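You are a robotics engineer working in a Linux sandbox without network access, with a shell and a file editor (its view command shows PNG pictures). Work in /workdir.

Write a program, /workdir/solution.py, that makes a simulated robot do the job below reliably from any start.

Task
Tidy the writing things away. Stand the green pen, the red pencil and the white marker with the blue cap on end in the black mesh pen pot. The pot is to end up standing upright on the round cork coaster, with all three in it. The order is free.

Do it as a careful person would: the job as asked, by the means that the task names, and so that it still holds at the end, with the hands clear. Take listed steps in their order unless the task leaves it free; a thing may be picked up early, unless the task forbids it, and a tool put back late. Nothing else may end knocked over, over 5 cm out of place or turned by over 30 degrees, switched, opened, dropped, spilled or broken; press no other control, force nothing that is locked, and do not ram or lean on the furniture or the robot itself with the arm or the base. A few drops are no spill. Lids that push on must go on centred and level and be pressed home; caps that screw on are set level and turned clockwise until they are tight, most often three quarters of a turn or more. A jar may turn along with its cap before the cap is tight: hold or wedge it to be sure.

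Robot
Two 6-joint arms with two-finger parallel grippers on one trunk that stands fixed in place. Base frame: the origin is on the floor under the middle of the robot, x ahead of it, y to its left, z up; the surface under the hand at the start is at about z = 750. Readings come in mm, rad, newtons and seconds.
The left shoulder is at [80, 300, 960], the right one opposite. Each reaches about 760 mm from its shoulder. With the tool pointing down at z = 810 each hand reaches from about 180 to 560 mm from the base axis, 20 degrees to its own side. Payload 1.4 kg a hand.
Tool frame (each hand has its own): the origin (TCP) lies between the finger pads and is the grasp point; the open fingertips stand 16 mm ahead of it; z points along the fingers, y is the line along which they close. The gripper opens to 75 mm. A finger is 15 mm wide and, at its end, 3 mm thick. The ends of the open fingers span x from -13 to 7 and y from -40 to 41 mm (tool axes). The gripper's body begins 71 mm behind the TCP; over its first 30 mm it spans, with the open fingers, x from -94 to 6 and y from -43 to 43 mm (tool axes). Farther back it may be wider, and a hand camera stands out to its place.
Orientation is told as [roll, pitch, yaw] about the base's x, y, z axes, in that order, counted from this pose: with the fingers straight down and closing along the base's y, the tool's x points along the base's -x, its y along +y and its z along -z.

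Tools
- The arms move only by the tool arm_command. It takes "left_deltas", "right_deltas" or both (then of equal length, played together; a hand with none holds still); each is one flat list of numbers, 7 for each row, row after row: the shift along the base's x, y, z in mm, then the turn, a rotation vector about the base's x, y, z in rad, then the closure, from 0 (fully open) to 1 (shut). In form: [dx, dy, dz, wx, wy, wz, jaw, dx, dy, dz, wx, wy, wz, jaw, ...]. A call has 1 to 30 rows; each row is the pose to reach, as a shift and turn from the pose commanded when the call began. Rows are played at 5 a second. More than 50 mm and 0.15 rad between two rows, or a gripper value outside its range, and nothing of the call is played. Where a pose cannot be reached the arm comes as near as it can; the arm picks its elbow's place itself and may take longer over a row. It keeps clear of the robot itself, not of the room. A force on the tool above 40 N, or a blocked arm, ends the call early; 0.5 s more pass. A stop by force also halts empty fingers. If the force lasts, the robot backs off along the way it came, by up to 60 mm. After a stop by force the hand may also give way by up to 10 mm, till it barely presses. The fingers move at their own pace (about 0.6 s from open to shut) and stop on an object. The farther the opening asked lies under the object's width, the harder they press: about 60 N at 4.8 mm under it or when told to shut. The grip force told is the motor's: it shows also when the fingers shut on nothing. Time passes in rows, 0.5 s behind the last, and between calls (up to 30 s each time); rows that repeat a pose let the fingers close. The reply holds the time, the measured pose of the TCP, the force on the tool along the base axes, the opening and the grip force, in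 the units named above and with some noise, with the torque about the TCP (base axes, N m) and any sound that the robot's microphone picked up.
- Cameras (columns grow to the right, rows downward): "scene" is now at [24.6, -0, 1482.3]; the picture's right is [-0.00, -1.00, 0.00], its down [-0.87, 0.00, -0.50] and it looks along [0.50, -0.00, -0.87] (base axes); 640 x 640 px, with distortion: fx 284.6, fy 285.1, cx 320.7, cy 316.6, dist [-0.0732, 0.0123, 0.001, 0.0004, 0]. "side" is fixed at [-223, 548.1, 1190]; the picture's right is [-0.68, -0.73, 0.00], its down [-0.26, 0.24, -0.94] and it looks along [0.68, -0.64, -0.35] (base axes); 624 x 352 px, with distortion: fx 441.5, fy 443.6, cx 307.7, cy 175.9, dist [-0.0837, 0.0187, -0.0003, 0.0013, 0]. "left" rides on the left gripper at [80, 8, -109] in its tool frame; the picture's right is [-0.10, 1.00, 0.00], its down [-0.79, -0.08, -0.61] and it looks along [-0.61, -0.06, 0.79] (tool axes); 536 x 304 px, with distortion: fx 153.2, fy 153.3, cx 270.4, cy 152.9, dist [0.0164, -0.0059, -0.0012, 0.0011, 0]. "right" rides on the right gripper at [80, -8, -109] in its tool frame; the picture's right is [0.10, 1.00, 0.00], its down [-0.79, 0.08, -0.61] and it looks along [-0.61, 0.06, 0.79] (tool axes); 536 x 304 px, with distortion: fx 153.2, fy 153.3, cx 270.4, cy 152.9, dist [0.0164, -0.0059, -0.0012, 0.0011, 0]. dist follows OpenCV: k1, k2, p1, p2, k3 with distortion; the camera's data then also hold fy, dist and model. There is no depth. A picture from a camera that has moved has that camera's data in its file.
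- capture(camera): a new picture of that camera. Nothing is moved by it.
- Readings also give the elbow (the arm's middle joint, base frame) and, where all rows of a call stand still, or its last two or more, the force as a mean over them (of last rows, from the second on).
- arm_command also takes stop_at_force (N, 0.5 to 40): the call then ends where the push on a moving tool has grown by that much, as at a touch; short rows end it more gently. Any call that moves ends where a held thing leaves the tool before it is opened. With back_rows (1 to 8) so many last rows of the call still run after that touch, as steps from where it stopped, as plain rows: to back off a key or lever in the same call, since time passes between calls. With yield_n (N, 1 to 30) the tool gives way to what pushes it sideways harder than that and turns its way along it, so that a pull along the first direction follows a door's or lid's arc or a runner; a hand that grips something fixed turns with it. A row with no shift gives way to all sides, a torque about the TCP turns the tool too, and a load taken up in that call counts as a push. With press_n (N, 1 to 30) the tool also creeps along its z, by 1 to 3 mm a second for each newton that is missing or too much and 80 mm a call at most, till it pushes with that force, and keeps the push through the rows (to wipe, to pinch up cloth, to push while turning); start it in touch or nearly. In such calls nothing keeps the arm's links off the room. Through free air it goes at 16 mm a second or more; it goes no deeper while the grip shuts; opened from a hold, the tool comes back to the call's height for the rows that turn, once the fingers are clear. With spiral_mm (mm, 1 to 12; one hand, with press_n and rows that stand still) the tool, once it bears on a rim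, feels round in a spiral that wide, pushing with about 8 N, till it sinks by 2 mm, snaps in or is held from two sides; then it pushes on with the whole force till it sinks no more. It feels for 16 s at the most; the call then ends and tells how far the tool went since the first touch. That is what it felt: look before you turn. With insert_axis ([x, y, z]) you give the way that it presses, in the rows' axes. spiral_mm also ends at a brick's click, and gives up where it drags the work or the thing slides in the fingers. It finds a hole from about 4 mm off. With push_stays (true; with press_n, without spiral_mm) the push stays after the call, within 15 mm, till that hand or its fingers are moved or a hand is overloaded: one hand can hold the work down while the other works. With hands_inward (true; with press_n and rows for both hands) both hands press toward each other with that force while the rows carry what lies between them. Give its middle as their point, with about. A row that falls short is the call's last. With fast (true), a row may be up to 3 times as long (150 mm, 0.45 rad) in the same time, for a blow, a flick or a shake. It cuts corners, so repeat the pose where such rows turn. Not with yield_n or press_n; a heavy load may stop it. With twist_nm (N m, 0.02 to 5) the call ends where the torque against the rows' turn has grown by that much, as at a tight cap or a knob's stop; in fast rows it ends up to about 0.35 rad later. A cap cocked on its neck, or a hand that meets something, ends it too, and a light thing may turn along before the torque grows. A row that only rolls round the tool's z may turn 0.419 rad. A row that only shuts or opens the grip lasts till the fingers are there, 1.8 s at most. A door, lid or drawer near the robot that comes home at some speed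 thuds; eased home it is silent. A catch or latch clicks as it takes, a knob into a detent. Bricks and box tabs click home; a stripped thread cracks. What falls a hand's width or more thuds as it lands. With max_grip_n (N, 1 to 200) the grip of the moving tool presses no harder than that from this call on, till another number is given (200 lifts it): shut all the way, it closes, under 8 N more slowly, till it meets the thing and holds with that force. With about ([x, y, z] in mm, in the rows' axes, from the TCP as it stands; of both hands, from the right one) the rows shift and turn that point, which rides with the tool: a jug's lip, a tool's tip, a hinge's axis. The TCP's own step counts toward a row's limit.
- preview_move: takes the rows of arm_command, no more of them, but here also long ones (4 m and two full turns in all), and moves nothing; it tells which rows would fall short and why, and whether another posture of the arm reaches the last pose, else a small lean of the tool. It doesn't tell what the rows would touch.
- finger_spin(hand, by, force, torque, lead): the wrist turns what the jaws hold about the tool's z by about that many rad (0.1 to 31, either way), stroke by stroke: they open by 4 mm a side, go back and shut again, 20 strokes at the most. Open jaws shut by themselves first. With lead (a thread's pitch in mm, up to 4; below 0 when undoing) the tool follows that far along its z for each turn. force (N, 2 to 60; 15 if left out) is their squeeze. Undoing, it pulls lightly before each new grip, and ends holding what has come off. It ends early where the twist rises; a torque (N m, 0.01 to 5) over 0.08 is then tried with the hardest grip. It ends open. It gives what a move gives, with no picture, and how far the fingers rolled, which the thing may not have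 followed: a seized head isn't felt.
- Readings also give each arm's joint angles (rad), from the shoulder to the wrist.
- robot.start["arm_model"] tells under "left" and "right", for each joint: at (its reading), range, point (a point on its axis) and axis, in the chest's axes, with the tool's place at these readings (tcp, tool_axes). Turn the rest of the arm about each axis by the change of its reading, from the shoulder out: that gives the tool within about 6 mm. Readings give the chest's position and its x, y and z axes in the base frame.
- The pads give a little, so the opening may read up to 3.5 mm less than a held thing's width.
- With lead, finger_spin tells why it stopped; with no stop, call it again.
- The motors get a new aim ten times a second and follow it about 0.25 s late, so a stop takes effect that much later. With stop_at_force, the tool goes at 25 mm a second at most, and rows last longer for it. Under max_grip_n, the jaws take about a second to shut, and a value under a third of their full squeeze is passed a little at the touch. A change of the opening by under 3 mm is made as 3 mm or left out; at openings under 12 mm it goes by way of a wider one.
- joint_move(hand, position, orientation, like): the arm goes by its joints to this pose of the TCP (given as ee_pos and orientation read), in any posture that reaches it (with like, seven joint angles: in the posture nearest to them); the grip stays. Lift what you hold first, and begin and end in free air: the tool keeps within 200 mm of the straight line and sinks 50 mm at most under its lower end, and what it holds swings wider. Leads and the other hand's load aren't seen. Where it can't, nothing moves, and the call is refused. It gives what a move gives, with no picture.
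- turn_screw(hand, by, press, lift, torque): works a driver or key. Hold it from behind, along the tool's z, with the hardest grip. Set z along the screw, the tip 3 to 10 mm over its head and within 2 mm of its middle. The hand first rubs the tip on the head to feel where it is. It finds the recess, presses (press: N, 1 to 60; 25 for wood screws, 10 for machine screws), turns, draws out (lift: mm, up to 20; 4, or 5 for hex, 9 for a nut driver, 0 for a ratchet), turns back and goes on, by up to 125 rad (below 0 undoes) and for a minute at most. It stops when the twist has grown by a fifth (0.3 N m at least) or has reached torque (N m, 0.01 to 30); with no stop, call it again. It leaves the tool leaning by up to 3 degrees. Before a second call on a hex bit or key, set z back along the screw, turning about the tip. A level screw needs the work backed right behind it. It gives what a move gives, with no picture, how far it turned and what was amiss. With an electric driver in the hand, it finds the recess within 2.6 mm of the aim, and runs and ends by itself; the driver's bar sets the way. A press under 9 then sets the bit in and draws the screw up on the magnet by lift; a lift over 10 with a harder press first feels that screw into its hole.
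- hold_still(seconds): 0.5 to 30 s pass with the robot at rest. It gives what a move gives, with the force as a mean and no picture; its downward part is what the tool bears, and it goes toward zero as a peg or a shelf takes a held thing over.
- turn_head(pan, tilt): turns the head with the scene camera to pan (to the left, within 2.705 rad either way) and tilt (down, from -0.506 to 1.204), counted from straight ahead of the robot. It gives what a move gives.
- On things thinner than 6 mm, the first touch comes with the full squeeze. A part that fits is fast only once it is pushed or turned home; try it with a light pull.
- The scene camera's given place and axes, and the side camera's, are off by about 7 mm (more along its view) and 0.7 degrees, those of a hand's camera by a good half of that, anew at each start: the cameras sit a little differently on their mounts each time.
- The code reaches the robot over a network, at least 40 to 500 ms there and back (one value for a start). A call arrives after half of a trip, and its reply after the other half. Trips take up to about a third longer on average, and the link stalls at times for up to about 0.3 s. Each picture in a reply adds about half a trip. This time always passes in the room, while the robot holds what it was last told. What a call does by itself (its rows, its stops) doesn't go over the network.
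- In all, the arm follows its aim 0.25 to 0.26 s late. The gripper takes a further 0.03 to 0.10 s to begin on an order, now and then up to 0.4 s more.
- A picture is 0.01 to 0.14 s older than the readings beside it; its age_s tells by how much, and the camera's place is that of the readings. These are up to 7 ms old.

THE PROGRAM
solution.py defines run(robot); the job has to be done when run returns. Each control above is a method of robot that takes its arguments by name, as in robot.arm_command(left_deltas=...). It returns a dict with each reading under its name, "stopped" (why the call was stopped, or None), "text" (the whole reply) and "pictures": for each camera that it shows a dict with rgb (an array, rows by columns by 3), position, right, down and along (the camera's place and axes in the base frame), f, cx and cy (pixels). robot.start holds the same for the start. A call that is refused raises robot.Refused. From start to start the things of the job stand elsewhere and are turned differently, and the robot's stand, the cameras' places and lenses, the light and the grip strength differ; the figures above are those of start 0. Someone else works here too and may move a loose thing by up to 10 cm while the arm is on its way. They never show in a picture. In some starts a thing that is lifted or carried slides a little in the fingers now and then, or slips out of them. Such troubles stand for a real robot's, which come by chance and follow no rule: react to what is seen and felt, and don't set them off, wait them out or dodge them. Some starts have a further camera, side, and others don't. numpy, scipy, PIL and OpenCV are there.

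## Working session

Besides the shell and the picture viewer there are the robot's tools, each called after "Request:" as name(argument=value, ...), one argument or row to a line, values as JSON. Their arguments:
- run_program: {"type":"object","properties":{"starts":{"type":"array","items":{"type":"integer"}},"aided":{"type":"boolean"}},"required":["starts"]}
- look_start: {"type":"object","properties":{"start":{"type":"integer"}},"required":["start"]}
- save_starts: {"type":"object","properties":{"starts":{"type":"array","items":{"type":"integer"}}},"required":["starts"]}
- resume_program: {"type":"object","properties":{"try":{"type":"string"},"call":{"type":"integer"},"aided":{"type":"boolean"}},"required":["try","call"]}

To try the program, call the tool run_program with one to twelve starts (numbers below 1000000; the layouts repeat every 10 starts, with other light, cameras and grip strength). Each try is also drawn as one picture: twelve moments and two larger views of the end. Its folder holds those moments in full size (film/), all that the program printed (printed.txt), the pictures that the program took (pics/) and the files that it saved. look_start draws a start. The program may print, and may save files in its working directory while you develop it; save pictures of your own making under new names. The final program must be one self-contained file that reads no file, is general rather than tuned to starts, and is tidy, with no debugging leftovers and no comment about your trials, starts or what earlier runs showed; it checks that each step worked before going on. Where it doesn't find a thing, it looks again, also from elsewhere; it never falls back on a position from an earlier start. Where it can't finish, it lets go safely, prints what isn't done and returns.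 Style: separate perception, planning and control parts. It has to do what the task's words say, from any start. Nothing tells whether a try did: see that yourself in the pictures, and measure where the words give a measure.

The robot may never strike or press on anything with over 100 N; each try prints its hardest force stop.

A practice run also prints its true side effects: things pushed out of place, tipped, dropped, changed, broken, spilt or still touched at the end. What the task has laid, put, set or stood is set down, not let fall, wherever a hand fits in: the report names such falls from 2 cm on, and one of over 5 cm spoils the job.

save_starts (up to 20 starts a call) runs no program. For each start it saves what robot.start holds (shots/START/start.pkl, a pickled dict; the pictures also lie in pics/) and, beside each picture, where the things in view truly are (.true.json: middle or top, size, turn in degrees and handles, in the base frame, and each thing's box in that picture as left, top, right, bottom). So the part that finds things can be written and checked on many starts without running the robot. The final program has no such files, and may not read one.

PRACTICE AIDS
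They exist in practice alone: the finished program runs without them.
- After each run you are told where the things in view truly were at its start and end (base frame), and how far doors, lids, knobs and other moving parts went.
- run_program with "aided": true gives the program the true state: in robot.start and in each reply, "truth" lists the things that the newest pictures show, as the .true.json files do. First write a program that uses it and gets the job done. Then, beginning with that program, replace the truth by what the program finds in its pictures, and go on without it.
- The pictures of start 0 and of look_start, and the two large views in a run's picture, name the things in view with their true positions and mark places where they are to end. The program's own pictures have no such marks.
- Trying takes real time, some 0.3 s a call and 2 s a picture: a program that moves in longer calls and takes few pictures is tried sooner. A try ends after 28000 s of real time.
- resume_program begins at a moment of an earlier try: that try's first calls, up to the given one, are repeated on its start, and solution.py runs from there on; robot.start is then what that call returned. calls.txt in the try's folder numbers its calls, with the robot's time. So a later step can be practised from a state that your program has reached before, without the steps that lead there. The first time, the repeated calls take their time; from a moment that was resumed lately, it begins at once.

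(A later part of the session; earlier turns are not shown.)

```bash
cd /workdir; cat src/g_control.py
```

```text
# ======================================================================
# Control: the arms and the cameras
# ======================================================================

class Setback(Exception):
    """A step did not work out; the job looks at the desk again and plans anew."""


class NoRoute(Setback):
    """An arm has no free way to where it is wanted, and has not moved."""


@dataclass(frozen=True)
class Pace:
    """The most that a row may shift and turn."""
    shift: float
    angle: float


BRISK, LADEN, GENTLE = Pace(38, 0.11), Pace(28, 0.1), Pace(13, 0.05)


class Arm:
    """Moves one hand to true poses, making up for the joints' friction and for the error of their readings.

    The lead is how far each joint's command lies beyond its reading.
    """

    FRICTION_LEAD = np.array([4, 9, 6.5, 6.5, 5.5, 5]) / 1000
    MOST_ROWS, ROW_SHIFT, ROW_TURN = 27, 48.0, 0.145

    def __init__(self, robot, hand):
        start = robot.start
        self.robot, self.hand = robot, hand
        self.kin = Kinematics(start["arm_model"][hand], start["chest position"])
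        read = Pose(np.array(start[f"{hand}_ee_pos"], float),
                    Rotation.from_euler("xyz", start[f"{hand}_orientation"]).as_matrix() @ TOOL_DOWN)
        view = View(start["pictures"][hand])
        self.model = HandModel(self.kin, read.inverse() @ view.pose)
        self.half_field = 0.88 * view.size / 2 / view.focal
        self.readings, self.lead = self.kin.posture(start[f"{hand}_joint angles"]), np.zeros(6)
        self.width, self.opening = float(start[f"{hand}_gripper_width"]), OPEN
        self.held = None

    @property
    def pose(self):
        return self.model.tool(self.readings)

    @property
    def posture(self):
        return self.kin.solve(self.pose)[0]

    @property
    def spheres(self):
        return self.kin.spheres(self.posture, self.width)

    @property
    def outward(self):
        """The level way from the shoulder to the hand."""
        return at_height(self.pose.p - self.kin.base, 0)

    @property
    def load(self):
        return None if self.held is None else self.held.spheres

    def grips_rod(self):
        return self.held is not None and -4.5 < self.width - 2 * self.held.kind.radius < 4

    def grips_wall(self):
        return 1.0 < self.width < 7.5

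    def play(self, commands, **options):
        """Sends commanded postures as rows, with the present opening, and takes in the readings."""
        origin, poses = self.kin.pose(self.readings + self.lead), self.kin.pose(commands)
        rows = [float(value) for k in range(len(commands)) for value in (*origin.step_to(poses[k]), 1 - self.opening / OPEN)]
        try:
            reply = self.robot.arm_command(**{f"{self.hand}_deltas": rows}, **options)
        except self.robot.Refused as refusal:
            raise Setback(f"the {self.hand} arm's move was refused: {refusal}") from refusal
        self.width = float(reply[f"{self.hand}_gripper_width"])
        self.readings = self.kin.posture(reply[f"{self.hand}_joint angles"])
        self.lead = np.clip(commands[-1] - self.readings, -self.FRICTION_LEAD, self.FRICTION_LEAD)
        if reply["stopped"]:
            self.lead = np.zeros(6)
            raise Setback(f"the {self.hand} arm was stopped: {reply['stopped']}")

    def stay(self, rows, **options):
        """Holds the posture, without the push that a touch has left."""
        lead = np.clip(self.lead, -self.FRICTION_LEAD, self.FRICTION_LEAD)
        self.play(np.tile(self.readings + lead, (rows, 1)), **options)

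    def readings_at(self, posture):
        """What the motors will read when the arm truly has this posture."""
        readings = posture
        for _ in range(3):
            readings = readings + np.clip(posture - self.kin.solve(self.model.tool(readings))[0], -0.15, 0.15)
        return readings

    def commands_for(self, path, way, count):
        """Commands for so many rows along a path of wanted readings, with an easy start and end."""
        time = np.linspace(0, 1, count + 1)
        wanted = resampled(path, way, way[-1] * (time - 0.1 * np.sin(2 * np.pi * time)))
        lead, commands = self.lead, [self.readings + self.lead]
        for before, after in zip(wanted, wanted[1:]):
            lead = np.clip(lead + 12 * (after - before), -self.FRICTION_LEAD, self.FRICTION_LEAD)
            commands.append(after + lead)
        return np.array(commands)

    def follow(self, path, pace):
        """Goes along true postures that begin where the arm is."""
        path = subdivided(path, 8)
        way = way_along(self.kin, path, pace.shift / pace.angle)
        share = (way / way[-1])[:, None]
        path = path + (1 - share) * (self.readings - path[0]) + share * (self.readings_at(path[-1]) - path[-1])
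        for count in itertools.count(int(1.45 * way[-1] / pace.shift) + 2):
            commands = self.commands_for(path, way, count)
            if np.diff(way_along(self.kin, commands, self.ROW_SHIFT / self.ROW_TURN)).max() < self.ROW_SHIFT:
                break
        for rows in np.array_split(commands[1:], -(-count // self.MOST_ROWS)):
            self.play(rows)

    def slide(self, goal, pace=GENTLE, tolerance=None):
        """Goes straight to a true pose, and again while it misses by more than the tolerance."""
        for _ in range(1 if tolerance is None else 3):
            postures, margin = self.kin.solve(straight(self.pose, goal))
            if margin[1:].min() < min(margin[0], 0) - 0.07:
                raise Setback(f"the {self.hand} arm cannot go straight on from here")
            self.follow(postures, pace)
            if tolerance is not None and self.miss(goal) < tolerance:
                break

    def miss(self, goal):
        return norm(self.pose.step_to(goal) * np.repeat([1, 70], 3))

    def touch_down(self, direction=-UP):
        """Creeps on until the fingers, or what they hold, bear lightly on something.

        That leaves the command beyond the touch, the farther the more the arm is stretched.
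        """
        self.stay(11, press_n=2, insert_axis=[float(value) for value in direction])
        give = 2 + (norm(self.outward) / 120) ** 2
        pressed = self.kin.pose(self.readings + self.lead).shifted(give * direction)
        self.lead = self.kin.solve(pressed)[0] - self.readings

    def grip(self, force):
        self.opening = 0.0
        self.stay(7, max_grip_n=force)

    def open(self, width):
        self.opening, self.held = width, None
        self.stay(4)


class Eyes:
    """Takes pictures and gives them as views whose poses hold in the desk map's frame."""

    def __init__(self, robot, arms):
        self.robot, self.arms = robot, arms
        self.head_step = np.zeros(6)
        self.desk = None

    def picture(self, camera):
        return View(self.robot.capture(camera=camera)["pictures"][camera])

    def hide_robot(self, view, own=None):
        for arm in self.arms.values():
            tool, width = arm.pose, round(arm.width)
            if arm is own:
                view.hide_behind([tool.apply(part) for part in hand_parts(width, camera=False)], 2)
            else:
                links = [np.linspace(*bone, 4)[:, None] + 36 * OCTAHEDRON for bone in arm.kin.bones(arm.posture)]
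                view.hide_behind([tool.apply(part) for part in hand_parts(width)] + [link.reshape(-1, 3) for link in links], 4)

    def head(self):
        view = self.picture("scene")
        view.pose = view.pose.nudged(self.head_step)
        self.hide_robot(view)
        return view

    def hand(self, arm):
        """The view of a hand's camera, or None if the desk's grain does not tell where it is."""
        view, model = self.picture(arm.hand), arm.model
        readings = arm.kin.solve(view.pose @ model.given_mount.inverse())[0]
        arm.readings, arm.lead = readings, arm.lead + arm.readings - readings
        if arm.opening > 25 and len(model.mount_shifts) < 7:
            shift = mount_shift(view, model.given_mount, arm.width)
            model.mount_shifts += [] if shift is None else [shift]
        view.pose = model.camera(readings)
        self.hide_robot(view, arm)
        fix = self.desk.locate(view, view.pose)
        if fix is None:
            return None
        model.learn(readings, fix)
        view.pose = fix.pose
        return view

    def look(self, *arms):
        """The views of these hands that can be placed, and the head's."""
        return [view for view in map(self.hand, arms) if view] + [self.head()]

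    def map_desk(self, head, coaster):
        """Maps the desk without the coaster, whose raised edge would mislead a match."""
        self.desk = DeskMap(head)
        for place in (coaster, find_coaster([head], desk_places(self.desk))):
            if place is not None:
                self.desk.keep(norm(self.desk.points - place) > COASTER_RADIUS + 16)

    def face_desk(self):
        self.robot.turn_head(pan=0.0, tilt=1.05)
        self.survey()

    def survey(self, coaster=None):
        """Views of all three cameras, after which the head's pose is refined and the desk mapped anew."""
        head = self.head()
        self.map_desk(head, coaster)
        views = {arm: self.hand(arm) for arm in self.arms.values()}
        step = head_correction([arm.model for arm in views], head.pose, self.head_step)
        self.head_step, head.pose = self.head_step + step, head.pose.nudged(step)
        self.map_desk(head, coaster)
        for arm, view in views.items():
            if view:
                view.pose = arm.model.fixes[-1].pose
        return [view for view in views.values() if view] + [head]
```

```bash
cd /workdir; cat src/h_job.py
```

```text
# ======================================================================
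# The job
# ======================================================================

class Job:
    """Surveys the desk, does the next thing that is wanting, and surveys again."""

    MOST_STEPS, MOST_TRIES, MOST_SHIFTS, MOST_STAGINGS, MOST_CARRIES = 30, 6, 2, 3, 3
    ROD_GRIP_N, POT_GRIP_N = 30, 30
    CENTRED, ON_COASTER = 6.0, 10.0
    LANDING_SLIP = 3.5

    def __init__(self, robot):
        self.robot = robot
        self.arms = {hand: Arm(robot, hand) for hand in HANDS}
        self.eyes = Eyes(robot, self.arms)
        self.scene = Scene()
        self.failed = {thing: [] for thing in (*KINDS, "pot")}
        self.shifts, self.stagings, self.carries = Counter(), 0, 0

    # ---- moving about

    def other(self, arm):
        return next(other for other in self.arms.values() if other is not arm)

    def space(self, arm, without=(), keep_off=()):
        """The free space of an arm, with the other where it is and clear of further spheres."""
        other = np.concatenate([self.other(arm).spheres, *keep_off])
        return Space(arm.kin, self.eyes.desk, self.scene, other, without)

    def spaces(self, *without):
        return {hand: self.space(arm, without) for hand, arm in self.arms.items()}

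    def travel(self, arm, postures, width=None):
        """Takes a free route to the first posture that has one, and tells which; empty fingers go to width."""
        width = arm.width if width is None else width
        for index, posture in enumerate(postures):
            path = self.space(arm).route(arm.posture, posture, max(width, arm.width), arm.load)
            if path is not None:
                arm.opening = width if arm.held is None else arm.opening
                arm.follow(path, BRISK if arm.held is None else LADEN)
                return index
        raise NoRoute(f"no free route for the {arm.hand} arm")

    def go_to(self, arm, pose, width=None):
        self.travel(arm, [arm.kin.solve(pose)[0]], width)

    def park(self, arm):
        posture = plan_parking(arm.hand, self.space(arm))
        if arm.miss(arm.kin.pose(posture)) > 35:
            self.travel(arm, [posture])
        if arm.opening < OPEN - 3:
            arm.open(OPEN)

    def park_both(self):
        """Parks the arms in whichever order is free."""
        first, second = self.arms.values()
        with suppress(NoRoute):
            self.park(first)
        self.park(second)
        self.park(first)

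    def watch(self, arm, targets, worker_poses=(), distance=250.0):
        """Brings a hand's camera to where it sees the targets and is clear of the other arm at its poses."""
        worker = self.other(arm)
        covers = [worker.kin.spheres(worker.kin.solve(pose)[0], 30) for pose in worker_poses] or [worker.spheres]
        space = self.space(arm, keep_off=covers)
        postures = plan_lookout(space, arm.model.mount, arm.half_field, targets, covers[-1], arm.posture, distance)
        with suppress(NoRoute):
            self.travel(arm, postures[:3], OPEN)

    # ---- looking

    def survey(self):
        """Reads the whole desk with the arms out of the way; looks from elsewhere for what does not show."""
        self.park_both()
        views, last = self.eyes.survey(self.scene.coaster), self.scene
        self.scene = read_scene(views, self.eyes.desk, last)
        for arm, targets in self.search_places():
            self.watch(arm, targets)
            views += self.eyes.look(arm)[:-1]
            self.scene = read_scene(views, self.eyes.desk, last)
            self.park(arm)

    def search_places(self):
        """Arms and what they are to look at, for as long as something does not show."""
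        desk = self.eyes.desk
        for arm in self.arms.values():
            if self.scene.pot is not None and (self.scene.missing() or self.scene.presumed):
                yield arm, pot_outline(self.scene.pot)
        for sideways in (130, -130, 330, -330):
            if self.scene.missing():
                place = desk_places(desk).mean(0) + sideways * np.cross(UP, desk.inward)
                yield self.arms["left" if place[1] > 0 else "right"], places_around(place, 70, 70)

    def wanting(self):
        """What is not done, in words."""
        scene = self.scene
        wanting = [f"the {name} was not found" for name in scene.missing()]
        wanting += [f"the {kind.name} is not in the pot" for kind in scene.lying]
        if self.pot_astray():
            wanting.append("the pot is not on the middle of the coaster")
        return wanting

    def pot_astray(self):
        scene, allowed = self.scene, self.CENTRED if self.carries < self.MOST_CARRIES else self.ON_COASTER
        return scene.pot is not None and scene.coaster is not None and scene.off_centre() > allowed

    def follow_pot(self, views):
        """Finds the pot and what stands in it again; tells how far it is from where it was."""
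        scene, before = self.scene, self.scene.pot
        pot = find_pot(views, places_around(before, 150, 4), scene.ground)
        if pot is None:
            raise Setback("the pot is not to be seen")
        scene.move_pot(pot)
        for kind, rod in scene.potted.items():
            found = find_potted(views, kind, pot, rod)
            scene.potted[kind] = found.rod if found else rod
        return norm(pot - before)

    def follow_rod(self, views, kind, tolerance):
        """Finds a lying rod again, which has to be about where it was."""
        before = self.scene.lying[kind]
        found = find_lying(views, kind, lambda points: within_reach(self.eyes.desk, points), before)
        if found is None:
            raise Setback(f"the {kind.name} is not to be seen")
        self.scene.lying[kind] = found.rod
        if norm(found.rod.ends - before.ends).max() > tolerance:
            raise Setback(f"the {kind.name} is not where it was")
        return found.rod

    def measure_held(self, arm, views):
        """Finds how the rod sits in the fingers now; tells whether it was seen."""
        found = find_held(views, arm.pose, arm.held, self.scene.pot)
        if found:
            arm.held = found.rod.moved(arm.pose.inverse())
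        return found is not None

    # ---- rods

    def pick(self, arm, grasp):
        kind = grasp.held.kind
        self.go_to(arm, hovering(arm.kin, grasp.pose(self.scene.lying[kind])), grasp.width)
        views = self.eyes.look(arm)
        rod = self.follow_rod(views, kind, 25)
        if pick_merit(self.space(arm, [kind]), grasp, rod, spare=0.0) is None:
            raise Setback(f"the fingers do not fit round the {kind.name}")
        try:
            arm.slide(skimming(grasp.pose(rod), kind))
            view = self.eyes.hand(arm)
            if view:
                rod = self.follow_rod([view], kind, 12)
            arm.slide(grasp.pose(rod).shifted(4 * UP), tolerance=3.0)
            arm.touch_down()
            arm.grip(self.ROD_GRIP_N)
            slid = (arm.pose.inverse().apply(rod.back) - grasp.held.back) @ grasp.held.axis
            arm.held = grasp.held.shifted(slid * grasp.held.axis)
            self.check_grip(arm)
        except Setback:
            arm.open(grasp.width)
            arm.slide(hovering(arm.kin, arm.pose))
            raise
        del self.scene.lying[kind]
        arm.slide(hovering(arm.kin, arm.pose, 40))
        self.check_grip(arm)

    @staticmethod
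    def check_grip(arm):
        if not arm.grips_rod():
            raise Setback(f"the {arm.held.kind.name} is not in the fingers")

    def watch_insertion(self, arm, held, insertion, also=()):
        targets = np.concatenate([pot_outline(self.scene.pot), held.moved(insertion.hover).spheres[::2, :3]])
        self.watch(self.other(arm), targets, (*also, insertion.away, insertion.seated, insertion.hover))

    def insert(self, arm, insertion):
        """Stands the held rod in the pot, with the other hand's camera looking on."""
        kind, onlooker = arm.held.kind, self.other(arm)
        for _ in range(6):
            self.go_to(arm, insertion.hover)
            self.check_grip(arm)
            views = self.eyes.look(onlooker)
            pot_moved = self.follow_pot(views) > 30
            if not self.measure_held(arm, views):
                raise Setback(f"the {kind.name} is not to be seen in the fingers")
            if pot_moved:
                self.park(onlooker)
            insertion = plan_insertion(self.space(arm), self.scene, arm.held, insertion)
            if insertion is None:
                raise Setback(f"the {kind.name} cannot go into the pot as it is held")
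            if pot_moved:
                self.watch_insertion(arm, arm.held, insertion)
            elif arm.miss(insertion.hover) < 22 and self.lower(arm, insertion):
                return
        raise Setback(f"the {kind.name} could not be brought over the pot")

    def lower(self, arm, insertion):
        """Lowers the rod and lets it go on the pot's floor; if it does not get there, draws it out again."""
        up, kind = unit(insertion.hover.p - insertion.seated.p), arm.held.kind
        arm.slide(insertion.hover, tolerance=3.5)
        seated = False
        try:
            arm.slide(insertion.seated.shifted(9 * up))
            self.check_grip(arm)
            views = self.eyes.look(self.other(arm))
            self.follow_pot(views)
            self.measure_held(arm, views)
            foot = min(arm.held.moved(arm.pose).ends - self.scene.pot, key=lambda end: end[2])
            if norm(foot[:2]) < POT_INSIDE + 3 and foot[2] < 30:
                arm.touch_down(-up)
                self.scene.potted[kind], seated = arm.held.moved(arm.pose), True
        finally:
            if seated or not arm.grips_rod():
                arm.open(release_width(kind))
                arm.slide(arm.pose.shifted(insertion.away.p - insertion.seated.p))
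            else:
                arm.slide(insertion.hover)
        return seated

    def lay(self, arm):
        """Lays the held rod on a free part of the desk, toward the pot."""
        with suppress(NoRoute):
            self.park(self.other(arm))
        poses = plan_laying(self.space(arm), arm.held, self.scene.pot)[:40:8]
        pose = poses[self.travel(arm, [arm.kin.solve(hovering(arm.kin, pose, 40))[0] for pose in poses])]
        self.eyes.hand(arm)
        arm.slide(pose.shifted(6 * UP))
        self.put_down(arm)

    @staticmethod
    def put_down(arm):
        arm.touch_down()
        arm.open(release_width(arm.held.kind))
        arm.slide(hovering(arm.kin, arm.pose))

    def pot_rod(self, grasp, insertion):
        arm = self.arms[grasp.hand]
        at_rod = grasp.pose(self.scene.lying[grasp.held.kind])
        self.watch_insertion(arm, grasp.held, insertion, (at_rod, hovering(arm.kin, at_rod)))
        self.pick(arm, grasp)
        self.insert(arm, insertion)

    def shift_rod(self, grasp):
        """Brings a rod that cannot go into the pot from where it lies to a better place."""
        arm = self.arms[grasp.hand]
        self.pick(arm, grasp)
        self.lay(arm)
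        self.shifts[grasp.held.kind] += 1

    # ---- the pot

    def plan_carrying(self, goal, hands=HANDS, like=None):
        spaces, bare_spaces = self.spaces(), self.spaces("pot")
        plans = [plan_carry(hand, spaces[hand], bare_spaces[hand], self.scene, goal, self.failed["pot"], like)
                 for hand in hands]
        return max(filter(None, plans), key=lambda plan: plan.merit, default=None)

    def take_pot(self, arm, carry):
        """Brings the fingers down on either side of the pot's wall and shuts them."""
        for _ in range(4):
            self.go_to(arm, backed(carry.pose(self.scene.pot), RIM_APPROACH), RIM_WIDTH)
            if self.follow_pot(self.eyes.look(arm, self.other(arm))) > 30:
                raise Setback("the pot is not where it was")
            carry = self.plan_carrying(carry.goal, [arm.hand], carry)
            if carry is None:
                raise Setback("no free place on the pot's rim")
            if arm.miss(backed(carry.pose(self.scene.pot), RIM_APPROACH)) < 22:
                break
        else:
            raise Setback("the hand could not be brought over the pot's rim")
        try:
            arm.slide(backed(carry.pose(self.scene.pot), 42))
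            if self.follow_pot(self.eyes.look(arm, self.other(arm))) > 8:
                raise Setback("the pot is not where it was")
            arm.slide(backed(carry.pose(self.scene.pot), 40), tolerance=2.5)
            arm.slide(carry.pose(self.scene.pot), tolerance=3.0)
            arm.grip(self.POT_GRIP_N)
            if not arm.grips_wall():
                raise Setback("the fingers have not shut on the pot's wall alone")
        except Setback:
            self.leave_pot(arm)
            raise
        return carry

    @staticmethod
    def leave_pot(arm):
        arm.open(RIM_WIDTH - 6)
        arm.slide(backed(arm.pose, RIM_APPROACH))

    def carry_pot(self, carry, onto_coaster):
        """Carries the pot low over the desk and sets it down at the carry's goal."""
        arm, scene = self.arms[carry.hand], self.scene
        ends = ((scene.pot, 0), (carry.goal, 1))
        poses = [backed(carry.pose(*end), back) for end in ends for back in (RIM_APPROACH, 0)]
        self.watch(self.other(arm), np.concatenate([pot_outline(carry.goal), pot_outline(scene.pot)[::2]]), poses, 290)
        carry = self.take_pot(arm, carry)
        start, goal, lift = scene.pot, carry.goal, POT_LIFT + 16 * bool(scene.lying)
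        underside = arm.pose.inverse().apply(start)
        try:
            arm.slide(arm.pose.shifted(lift * UP), tolerance=6.0)
            for _ in range(8):
                views = self.eyes.look(arm, self.other(arm))
                found = find_carried_pot(views, arm.pose.apply(underside))
                if found is None or found[2] < scene.ground(found) + 2:
                    raise Setback("the pot does not hang in the fingers")
                pot, lean = found[:3], at_height(found[3:], 0)
                underside = arm.pose.inverse().apply(pot)
                if onto_coaster:
                    seen = find_coaster(views, places_around(goal, 130, 3), pot)
                    goal = scene.coaster = goal if seen is None else seen
                # A leaning pot rights itself under the fingers, and the hand slips outward as it presses.
                aim = goal - 0.7 * POT_HEIGHT * lean - self.LANDING_SLIP * unit(arm.outward)
                to_go = norm((aim - pot)[:2])
                if to_go < 2.5:
                    break
                left = 105 if to_go > 140 else 0
                aim = at_height(aim + left * unit(pot - aim), DESK_Z + lift + POT_RADIUS * norm(lean))
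                R = carry.pose(aim, 1 - left / max(norm(goal - start), 105)).R
                arm.slide(Pose(aim - R @ underside, R), tolerance=2.0 if to_go < 20 else None)
        finally:
            self.set_down(arm, arm.pose.apply(underside))
        self.shifts.clear()
        self.carries += onto_coaster

    def set_down(self, arm, pot):
        """Sets the pot, which hangs at this place, straight down."""
        self.scene.move_pot(at_height(pot, self.scene.ground(pot)))
        try:
            if arm.grips_wall():
                arm.slide(arm.pose.shifted(-max(pot[2] - self.scene.pot[2] - 5, 0) * UP))
                arm.touch_down()
        finally:
            self.leave_pot(arm)

    # ---- the whole

    def attempt(self, thing, step, plan, *details):
        """Does a step with a thing, and remembers the plan if it fails."""
        try:
            step(plan, *details)
        except Setback:
            self.failed[thing].append(plan)
            raise
        return True

    def stage_pot(self):
        """Carries the pot to a free place where both hands get at it; False if that cannot be."""
        if self.stagings >= self.MOST_STAGINGS:
            return False
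        carry = next(filter(None, map(self.plan_carrying, staging_places(self.eyes.desk, self.scene))), None)
        self.stagings += 1
        return carry is not None and self.attempt("pot", self.carry_pot, carry, False)

    def next_step(self):
        """Does the first thing that can be done; False if there is none."""
        scene, failed = self.scene, self.failed
        if scene.pot is None:
            return False
        rods = sorted((rod for kind, rod in scene.lying.items() if len(failed[kind]) < self.MOST_TRIES),
                      key=lambda rod: len(failed[rod.kind]) // 3)
        for rod in rods:
            plan = plan_potting(self.spaces(rod.kind), scene, rod, failed[rod.kind])
            if plan:
                return self.attempt(rod.kind, self.pot_rod, *plan)
        for rod in rods:
            grasp = self.shifts[rod.kind] < self.MOST_SHIFTS and any_grasp(self.spaces(rod.kind), rod, failed[rod.kind])
            if grasp:
                return self.attempt(rod.kind, self.shift_rod, grasp)
        if any(any_grasp(self.spaces(rod.kind, "pot"), rod, []) for rod in rods) and self.stage_pot():
            return True
        if not self.pot_astray() or scene.room_for_pot(scene.coaster) < 3:
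            return False
        carry = self.plan_carrying(scene.coaster)
        if carry:
            return self.attempt("pot", self.carry_pot, carry, True)
        return scene.off_centre() > self.ON_COASTER and self.stage_pot()

    def free_hands(self):
        """Lays down what a hand still holds; straight down, if there is no way to a free place."""
        for arm in self.arms.values():
            if arm.grips_rod():
                try:
                    self.lay(arm)
                except NoRoute:
                    height = np.min(arm.held.moved(arm.pose).ends[:, 2]) - DESK_Z
                    arm.slide(arm.pose.shifted(-max(height - 25, 0) * UP))
                    self.put_down(arm)
            elif arm.held is not None:
                arm.open(release_width(arm.held.kind))

    def tidy(self):
        """Works until all is done or nothing more can be; tells what is wanting."""
        for steps_left in range(self.MOST_STEPS, -1, -1):
            try:
                if self.eyes.desk is None:
                    self.eyes.face_desk()
                self.free_hands()
                self.survey()
                if not (self.wanting() and steps_left > 2 and self.next_step()):
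                    break
            except (Setback, ValueError, np.linalg.LinAlgError, cv2.error) as setback:
                print(f"Trying again: {setback}")
        return self.wanting()


def run(robot):
    wanting = Job(robot).tidy()
    print("Not done: " + "; ".join(wanting) if wanting else "Done: all three stand in the pot, the pot on the coaster.")
```

```bash
cd /workdir; cat dev/sim.py dev/rec.py dev/build.py dev/ed.py dev/t21.py
```

```text
"""Kinematic stand-in for the robot: checks the job's logic and planning on random layouts."""
from lib import *
import _all as A, traceback, io, contextlib
ST=start(0)
STANDS=[(0,0,0),(0,0,0),(-50,0,0),(-150,50,0),(-100,50,0),(-100,50,0),(0,50,0),(50,350,-45),(-150,0,0),(-100,100,0),(-50,-50,0),(0,300,-45),(0,250,-30),(0,-200,45),(50,400,-45)]
class Desk(DeskMap):
    def __init__(s,T):
        s.eye=np.array([25,0,1482.]);s.points=level_grid(s.LOW,s.HIGH,s.STEP,DESK_Z);c=T.inverse().apply(s.points.reshape(-1,3)).reshape(s.points.shape)
        x,y=c[...,0],c[...,1]
        s.mask=((x>252)&(x<630)&~((x>545)&(y>-185)&(y<300))&~((x>285)&(x<475)&(y>-470)&(y<-290))).astype(np.float32)
        s.edge_point=T.apply(np.array([250.,0,0]));s.inward=T.R[:,0]
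def furniture(T):
    mic=np.linspace([660,375,1011],[720,385,900],8);mon=np.linspace([569,-455,0],[850,-130,0],20)[:,None]+np.arange(790,1160,20)[:,None]*UP
    kb=level_grid((655,315),(760,620),15,775);mouse=np.array([[670,159,765],[700,159,765.]])
    return carried(T,np.concatenate([spheres(mic,30),spheres(mon,8),spheres(kb,8),spheres(mouse,28),spheres(np.array([[555,-621,800.],[380,-818,780]]),50)]))
class World:
    def __init__(w,seed):
        r=w.r=np.random.default_rng(seed);w.stand=STANDS[r.integers(len(STANDS))];x,y,a=w.stand
        w.T=Pose(np.array([x,y,0.]),turn([0,0,np.radians(a)])).inverse();w.furn=furniture(w.T)
        while True:
            P=lambda x0,x1,y0,y1,z:w.T.apply(np.array([r.uniform(x0,x1),r.uniform(y0,y1),z]))
            w.pot=P(295,500,0,150,750);w.coaster=P(420,495,-170,70,756);w.lying={};w.potted={}
            for k,b in((MARKER,(370,500,100,385)),(PEN,(270,440,150,360)),(PENCIL,(290,410,-230,-50))):
                ax=heading(r.uniform(-np.pi,np.pi));w.lying[k]=Rod(k,P(*b,750+k.radius)-ax*k.length/2,ax)
            if w.valid(12) and max(norm(v[:2]) for v in[w.pot,w.coaster]+[q.middle for q in w.lying.values()])<665: break
        w.hold={};w.notes=[];w.slips=r.choice(3,p=[.4,.4,.2]);w.moves=int(r.random()<.5);w.minc={}
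    def valid(w,gap):
        if norm((w.pot-w.coaster)[:2])<90+gap: return False
        for k,q in w.lying.items():
            if q.distance(w.pot)<40+k.radius+gap or q.distance(w.coaster)<50+k.radius+gap or w.T.inverse().apply(q.middle)[0]<265: return False
            if any(o is not q and q.distance(o.spheres[:,:3]).min()<18+gap for o in w.lying.values()): return False
        return True
    def move(w,arm):
        name=[MARKER,PEN,PENCIL,'pot','coaster'][w.r.integers(5)]
        if w.potted and name in('pot','coaster') or w.hold: return
        for _ in range(50):
            d=heading(w.r.uniform(0,6.3))*w.r.uniform(50,100);old=w.pot,w.coaster,dict(w.lying)
            if name=='pot': w.pot=w.pot+d
            elif name=='coaster': w.coaster=w.coaster+d
            elif name in w.lying:
                q=w.lying[name];ax=turn(UP*w.r.normal(0,.3))@q.axis;w.lying[name]=Rod(name,q.middle+d-ax*name.length/2,ax)
            c=w.T.inverse().apply(np.array([w.pot,w.coaster]+[q.middle for q in w.lying.values()]))
            if w.valid(5) and c[:2,0].min()>295 and c[:,0].max()<560: w.moves-=1;w.notes.append('moved '+getattr(name,'name',name));return
            w.pot,w.coaster,w.lying=old
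    def drop(w,rod,spread):
        k=rod.kind
        for i in range(400):
            ax=heading(bearing(rod.axis)+w.r.normal(0,spread/60+i*.002));m=at_height(rod.middle+w.r.normal(0,spread+i*.1,3),750+k.radius);q=Rod(k,m-ax*k.length/2,ax)
            if q.distance(w.pot)>40+k.radius and all(q.distance(o.spheres[:,:3]).min()>k.radius+o.kind.radius for o in w.lying.values()) and 262<w.T.inverse().apply(m)[0]: break
        w.lying[k]=q
    def settle(w,rod):
        k=rod.kind;e=rod.ends;low=int(e[1,2]<e[0,2]);f=at_height(e[low],w.pot[2]+4);d=unit(at_height(e[1-low]-e[low],0));R=36.5-k.radius
        f=w.pot+4*UP+unit(at_height(f-w.pot,0)-12*d)*min(R,norm((f-w.pot)[:2])+8);m=w.pot+unit(d+.02*at_height(w.pot-f,0))*R+98*UP;u=unit(m-f)
        w.potted[k]=Rod(k,f+u*k.length,-u) if low else Rod(k,f,u)
    def note(w,name,v):
        w.minc[name]=min(w.minc.get(name,99),v)
def install(w):
    Arm.FRICTION_LEAD=np.zeros(6)
    def play(s,commands,**o):
        q=subdivided(np.vstack([s.readings,commands]),2)
        if (np.minimum(q-s.kin.limits[0]+s.kin.RESERVE,s.kin.limits[1]+s.kin.RESERVE-q)<0).any(): w.note('limit',-1)
        if s.opening>0: s.width=s.opening
        h=w.hold.get(s.hand)
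        if len(commands)>8 and w.moves and w.r.random()<.15: w.move(s)
        if isinstance(h,Rod) and len(commands)>12 and w.slips and w.r.random()<.35:
            w.slips-=1;q=q[:int(len(q)*w.r.uniform(.2,.8))+1];s.readings=q[-1];w.drop(h.moved(s.pose),25);del w.hold[s.hand];s.width=0.;w.notes.append('slip '+h.kind.name);raise Setback('slip')
        pose=s.kin.pose(q);balls=s.kin.balls(q)
        def gap(ob): return min(np.min(hand_distance((ob[:,:3]-pose.p[:,None])@pose.R,s.width)-ob[:,3]),np.min(cdist(balls.reshape(-1,3),ob[:,:3])-ob[:,3])-38)
        w.note('furniture',gap(w.furn));w.note('arm',gap(w.job.other(s).spheres))
        if not isinstance(h,np.ndarray) and len(commands)>10 and not w.notes: w.note('pot',gap(pot_spheres(w.pot)))
        s.readings=commands[-1]
        if isinstance(h,np.ndarray):
            new=s.pose.apply(h);w.potted={k:r.shifted(new-w.pot) for k,r in w.potted.items()};w.pot=new
    def grip(s,f):
        s.opening=0.;s.width=0.;t=s.pose.apply(np.array([0,0,10.]))
        for k,r in list(w.lying.items()):
            if segment_distance(t,*r.ends)<14: w.hold[s.hand]=r.moved(s.pose.inverse());s.width=2*k.radius;del w.lying[k];return
        if abs(norm((s.pose.p-w.pot)[:2])-39)<8: w.hold[s.hand]=s.pose.inverse().apply(w.pot);s.width=5.
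    def open_(s,width):
        s.opening=s.width=width;s.held=None;h=w.hold.pop(s.hand,None)
        if isinstance(h,Rod):
            r=h.moved(s.pose)
            if abs(r.axis[2])>.7 and r.distance(w.pot)<36: w.settle(r)
            else: w.note('fall',-r.ends[:,2].min()+770);w.drop(r,1)
        elif h is not None:
            w.pot=at_height(w.pot,Scene(coaster=w.coaster).ground(w.pot))
    Arm.play,Arm.grip,Arm.open,Arm.touch_down=play,grip,open_,lambda s,d=0:None
    def face(s): s.desk=Desk(w.T)
    Eyes.face_desk=face;Eyes.survey=lambda s,c=None:[];Eyes.look=lambda s,*a:[];Eyes.hand=lambda s,a:None
    S=lambda r:r and Sighting(r,100,0,0)
    A.read_scene=lambda v,d,l:Scene(w.pot,w.coaster,{k:w.lying[k] for k in KINDS if k in w.lying},dict(w.potted))
    A.find_pot=lambda *a:w.pot;A.find_coaster=lambda *a:w.coaster;A.find_carried_pot=lambda *a:np.r_[w.pot,0,0]
    A.find_lying=lambda v,k,*a:S(w.lying.get(k));A.find_potted=lambda v,k,*a:S(w.potted.get(k))
    A.find_held=lambda v,t,h,p:S([x for x in w.hold.values()][0].moved(t))
    Job.LANDING_SLIP=0
W=[None]
for n in('pot_rod','shift_rod','carry_pot'):
    def wrap(f,n):
        def g(s,p,*a):
            W[0].notes2.append(n[0]+p.hand[0].upper()+(p.held.kind.name[-1] if n!='carry_pot' else 'c' if a[0] else 's'));return f(s,p,*a)
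        return g
    setattr(Job,n,wrap(getattr(Job,n),n))
_look=A.plan_lookout
def look(*a):
    r=_look(*a)
    if not len(r): W[0].notes2.append('NOLOOK')
    return r
A.plan_lookout=look
class Robot: start=ST
def one(seed):
    w=W[0]=World(seed);w.notes2=[];install(w);w.job=Job(Robot);t=time.time();out=io.StringIO()
    with contextlib.redirect_stdout(out):
        try: res=w.job.tidy()
        except Exception: res=[traceback.format_exc(limit=-3)]
    msgs=[l[14:] for l in out.getvalue().split('\n') if l and 'slip' not in l and 'not where it' not in l]
    rch=lambda p:[round(norm(p[:2]-[80,y])) for y in(300,-300)]
    if res: res+=[('pot',w.pot[:2].round(),rch(w.pot)),('co',w.coaster[:2].round(),rch(w.coaster))]+[(k.name,r.middle[:2].round(),rch(r.middle),'rad %.2f'%abs(r.axis@unit(at_height(r.middle-[80,300*np.sign(r.middle[1]),0],0))),'depth %.0f'%w.job.eyes.desk.depth(r.middle),'pot %.0f'%r.distance(w.pot)) for k,r in w.lying.items()];res=str(res).replace('array','')
    w.notes2=w.notes2[:12];msgs=msgs[:3]
    print(seed,w.stand,'FAIL '+str(res) if res else 'ok',' '.join(w.notes2),w.notes,msgs or '',{k:round(v) for k,v in w.minc.items() if v<4} or '',round(time.time()-t),flush=True)
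    return w
if __name__=='__main__':
    for seed in eval(sys.argv[1]): one(seed)
import pickle, time, traceback, sys, copy
_run = run
EV = []
class Recorder:
    def __init__(s, robot):
        s.robot, s.start, s.Refused, s.log, s.clock = robot, robot.start, robot.Refused, [("start", {}, robot.start)], 0
    def __getattr__(s, name):
        def call(**k):
            try:
                r = getattr(s.robot, name)(**k)
            except s.Refused as e:
                s.log.append((name, k, str(e))); raise
            s.log.append((name, k, dict(r))); s.clock = r.get("clock", s.clock)
            return r
        return call
def plain(x):
    if isinstance(x, View):
        return ("View", x.call, x.camera, x.pose.p, x.pose.R, cv2.imencode(".png", x.free_depth.astype(np.uint16))[1])
    if isinstance(x, Kind): return ("Kind", x.name)
    if isinstance(x, Arm): return ("Arm", x.hand, plain(x.pose), x.width, plain(x.held))
    if hasattr(x, "__dataclass_fields__"): return ("Data", type(x).__name__, {k: plain(getattr(x, k)) for k in x.__dataclass_fields__})
    if isinstance(x, (list, tuple)): return [plain(v) for v in x]
    if isinstance(x, dict): return ("Dict", [(plain(k), plain(v)) for k, v in x.items()])
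    if isinstance(x, np.ndarray): return x if x.size < 4000 else x[::len(x) // 500]
    if isinstance(x, (int, float, str, bool, np.number, np.bool_)) or x is None: return x
    return None
def noted(f, n, say=False):
    def g(*a, **k):
        at, t0 = len(REC.log), time.process_time()
        if say:
            print(f"[{at} t={REC.clock:.0f}] {n}", *[getattr(x, "hand", "") + " " + getattr(getattr(getattr(x, "held", None), "kind", None), "name", "") for x in a[1:2]])
        e = dict(name=n, at=at, args=plain(a), kw=plain(k), scene=plain(JOB[0].scene) if JOB else None); EV.append(e)
        r = f(*a, **k)
        e.update(result=plain(r), end=len(REC.log), after=plain(a[:1]) if isinstance(a[0], Arm) else None, cpu=time.process_time() - t0)
        return r
    return g
JOB = []
for n in ["pot_rod", "shift_rod", "carry_pot", "lay"]:
    setattr(Job, n, noted(getattr(Job, n), n, True))
for c, ns in ((Arm, ["slide", "touch_down", "grip", "open", "follow"]), (Eyes, ["hand", "head"]), (DeskMap, ["locate"]), (Space, ["route"])):
    for n in ns: setattr(c, n, noted(getattr(c, n), n))
for n in [n for n in list(globals()) if n.startswith(("find_", "plan_")) or n in ("read_scene", "head_correction")]:
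    globals()[n] = noted(globals()[n], n)
_picture, _init = Eyes.picture, Job.__init__
def picture(self, camera):
    v = _picture(self, camera); v.call, v.camera = len(REC.log) - 1, camera
    return v
def init(self, robot):
    _init(self, robot); JOB[:] = [self]
Eyes.picture, Job.__init__ = picture, init
def run(robot):
    global REC
    REC = Recorder(robot)
    try:
        _run(REC)
    except Exception:
        traceback.print_exc(limit=-4, file=sys.stdout)
    finally:
        print("calls", len(REC.log), "clock", REC.clock, "cpu", round(time.process_time()))
        if not getattr(robot, "__dict__", {}).get("offline"):
            pickle.dump(REC.log, open("log.pkl", "wb"))
        models = {h: (a.model.postures, plain(a.model.fixes), a.model.mount_shifts) for h, a in JOB[0].arms.items()}
        pickle.dump((EV, models, JOB[0].eyes.head_step), open("events.pkl", "wb"))
import glob,sys
def source(extra=None,upto='z'):
    s=''.join(open(f).read() for f in sorted(glob.glob('/workdir/src/*.py')) if f.split('/')[-1][0]<=upto)
    if extra: s+='\n\n'+open(extra).read()
    return s
if __name__=='__main__':
    open('/workdir/solution.py','w').write(source(sys.argv[1] if len(sys.argv)>1 else None))
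def sub(f,a,b):
    f='/workdir/src/'+f if '/' not in f else f
    s=open(f).read(); assert s.count(a)==1,(f,a,s.count(a)); open(f,'w').write(s.replace(a,b))
def between(f,a,b,new):
    f='/workdir/src/'+f
    s=open(f).read(); assert s.count(a)==1,(f,a,s.count(a)); i=s.index(a); j=s.index(b,i+1) if b else len(s)
    open(f,'w').write(s[:i]+new+s[j:])
from sim import *
for seed in eval(sys.argv[1]):
    w=one(seed);j=w.job;sc=j.scene
    print([(k.name,(sorted(r.ends,key=lambda e:e[2])[1]-sc.pot).round()) for k,r in sc.potted.items()],'depth',j.eyes.desk.depth(sc.pot),j.eyes.desk.depth(sc.coaster))
    side, tilt, flip = all_pairings(np.arange(48) * np.pi / 24, np.radians(np.arange(-50, 51, 10)), (1, -1))
    outward = heading(side)
    ahead = np.sin(tilt)[:, None] * np.cross(UP, outward) - np.cos(tilt)[:, None] * UP
    R = np.roll(frame(flip[:, None] * outward, ahead), 1, -1)
    grips = Pose((POT_RADIUS - 1.5) * outward + (POT_HEIGHT - RIM_DEPTH) * UP, R)
    for h in HANDS:
        for nm,sp,pot in(('pot',j.spaces()[h],sc.pot),('pot-bare',j.spaces('pot')[h],sc.pot),('goal',j.spaces('pot')[h],sc.coaster)):
            poses = [grips.shifted(pot - back * ahead) for back in (0, 25, 50, RIM_APPROACH)]
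            _, margin, clearance = reach_and_clearance(sp, poses, RIM_WIDTH)
            k=clearance>1
            print(h,nm,(margin>0).sum(),k.sum(),(clearance>-3).sum(),sorted(set(np.degrees(side[k]).round().astype(int).tolist()))[::2],sorted(set(np.degrees(tilt[k]*flip[k]).round().astype(int).tolist())))
```

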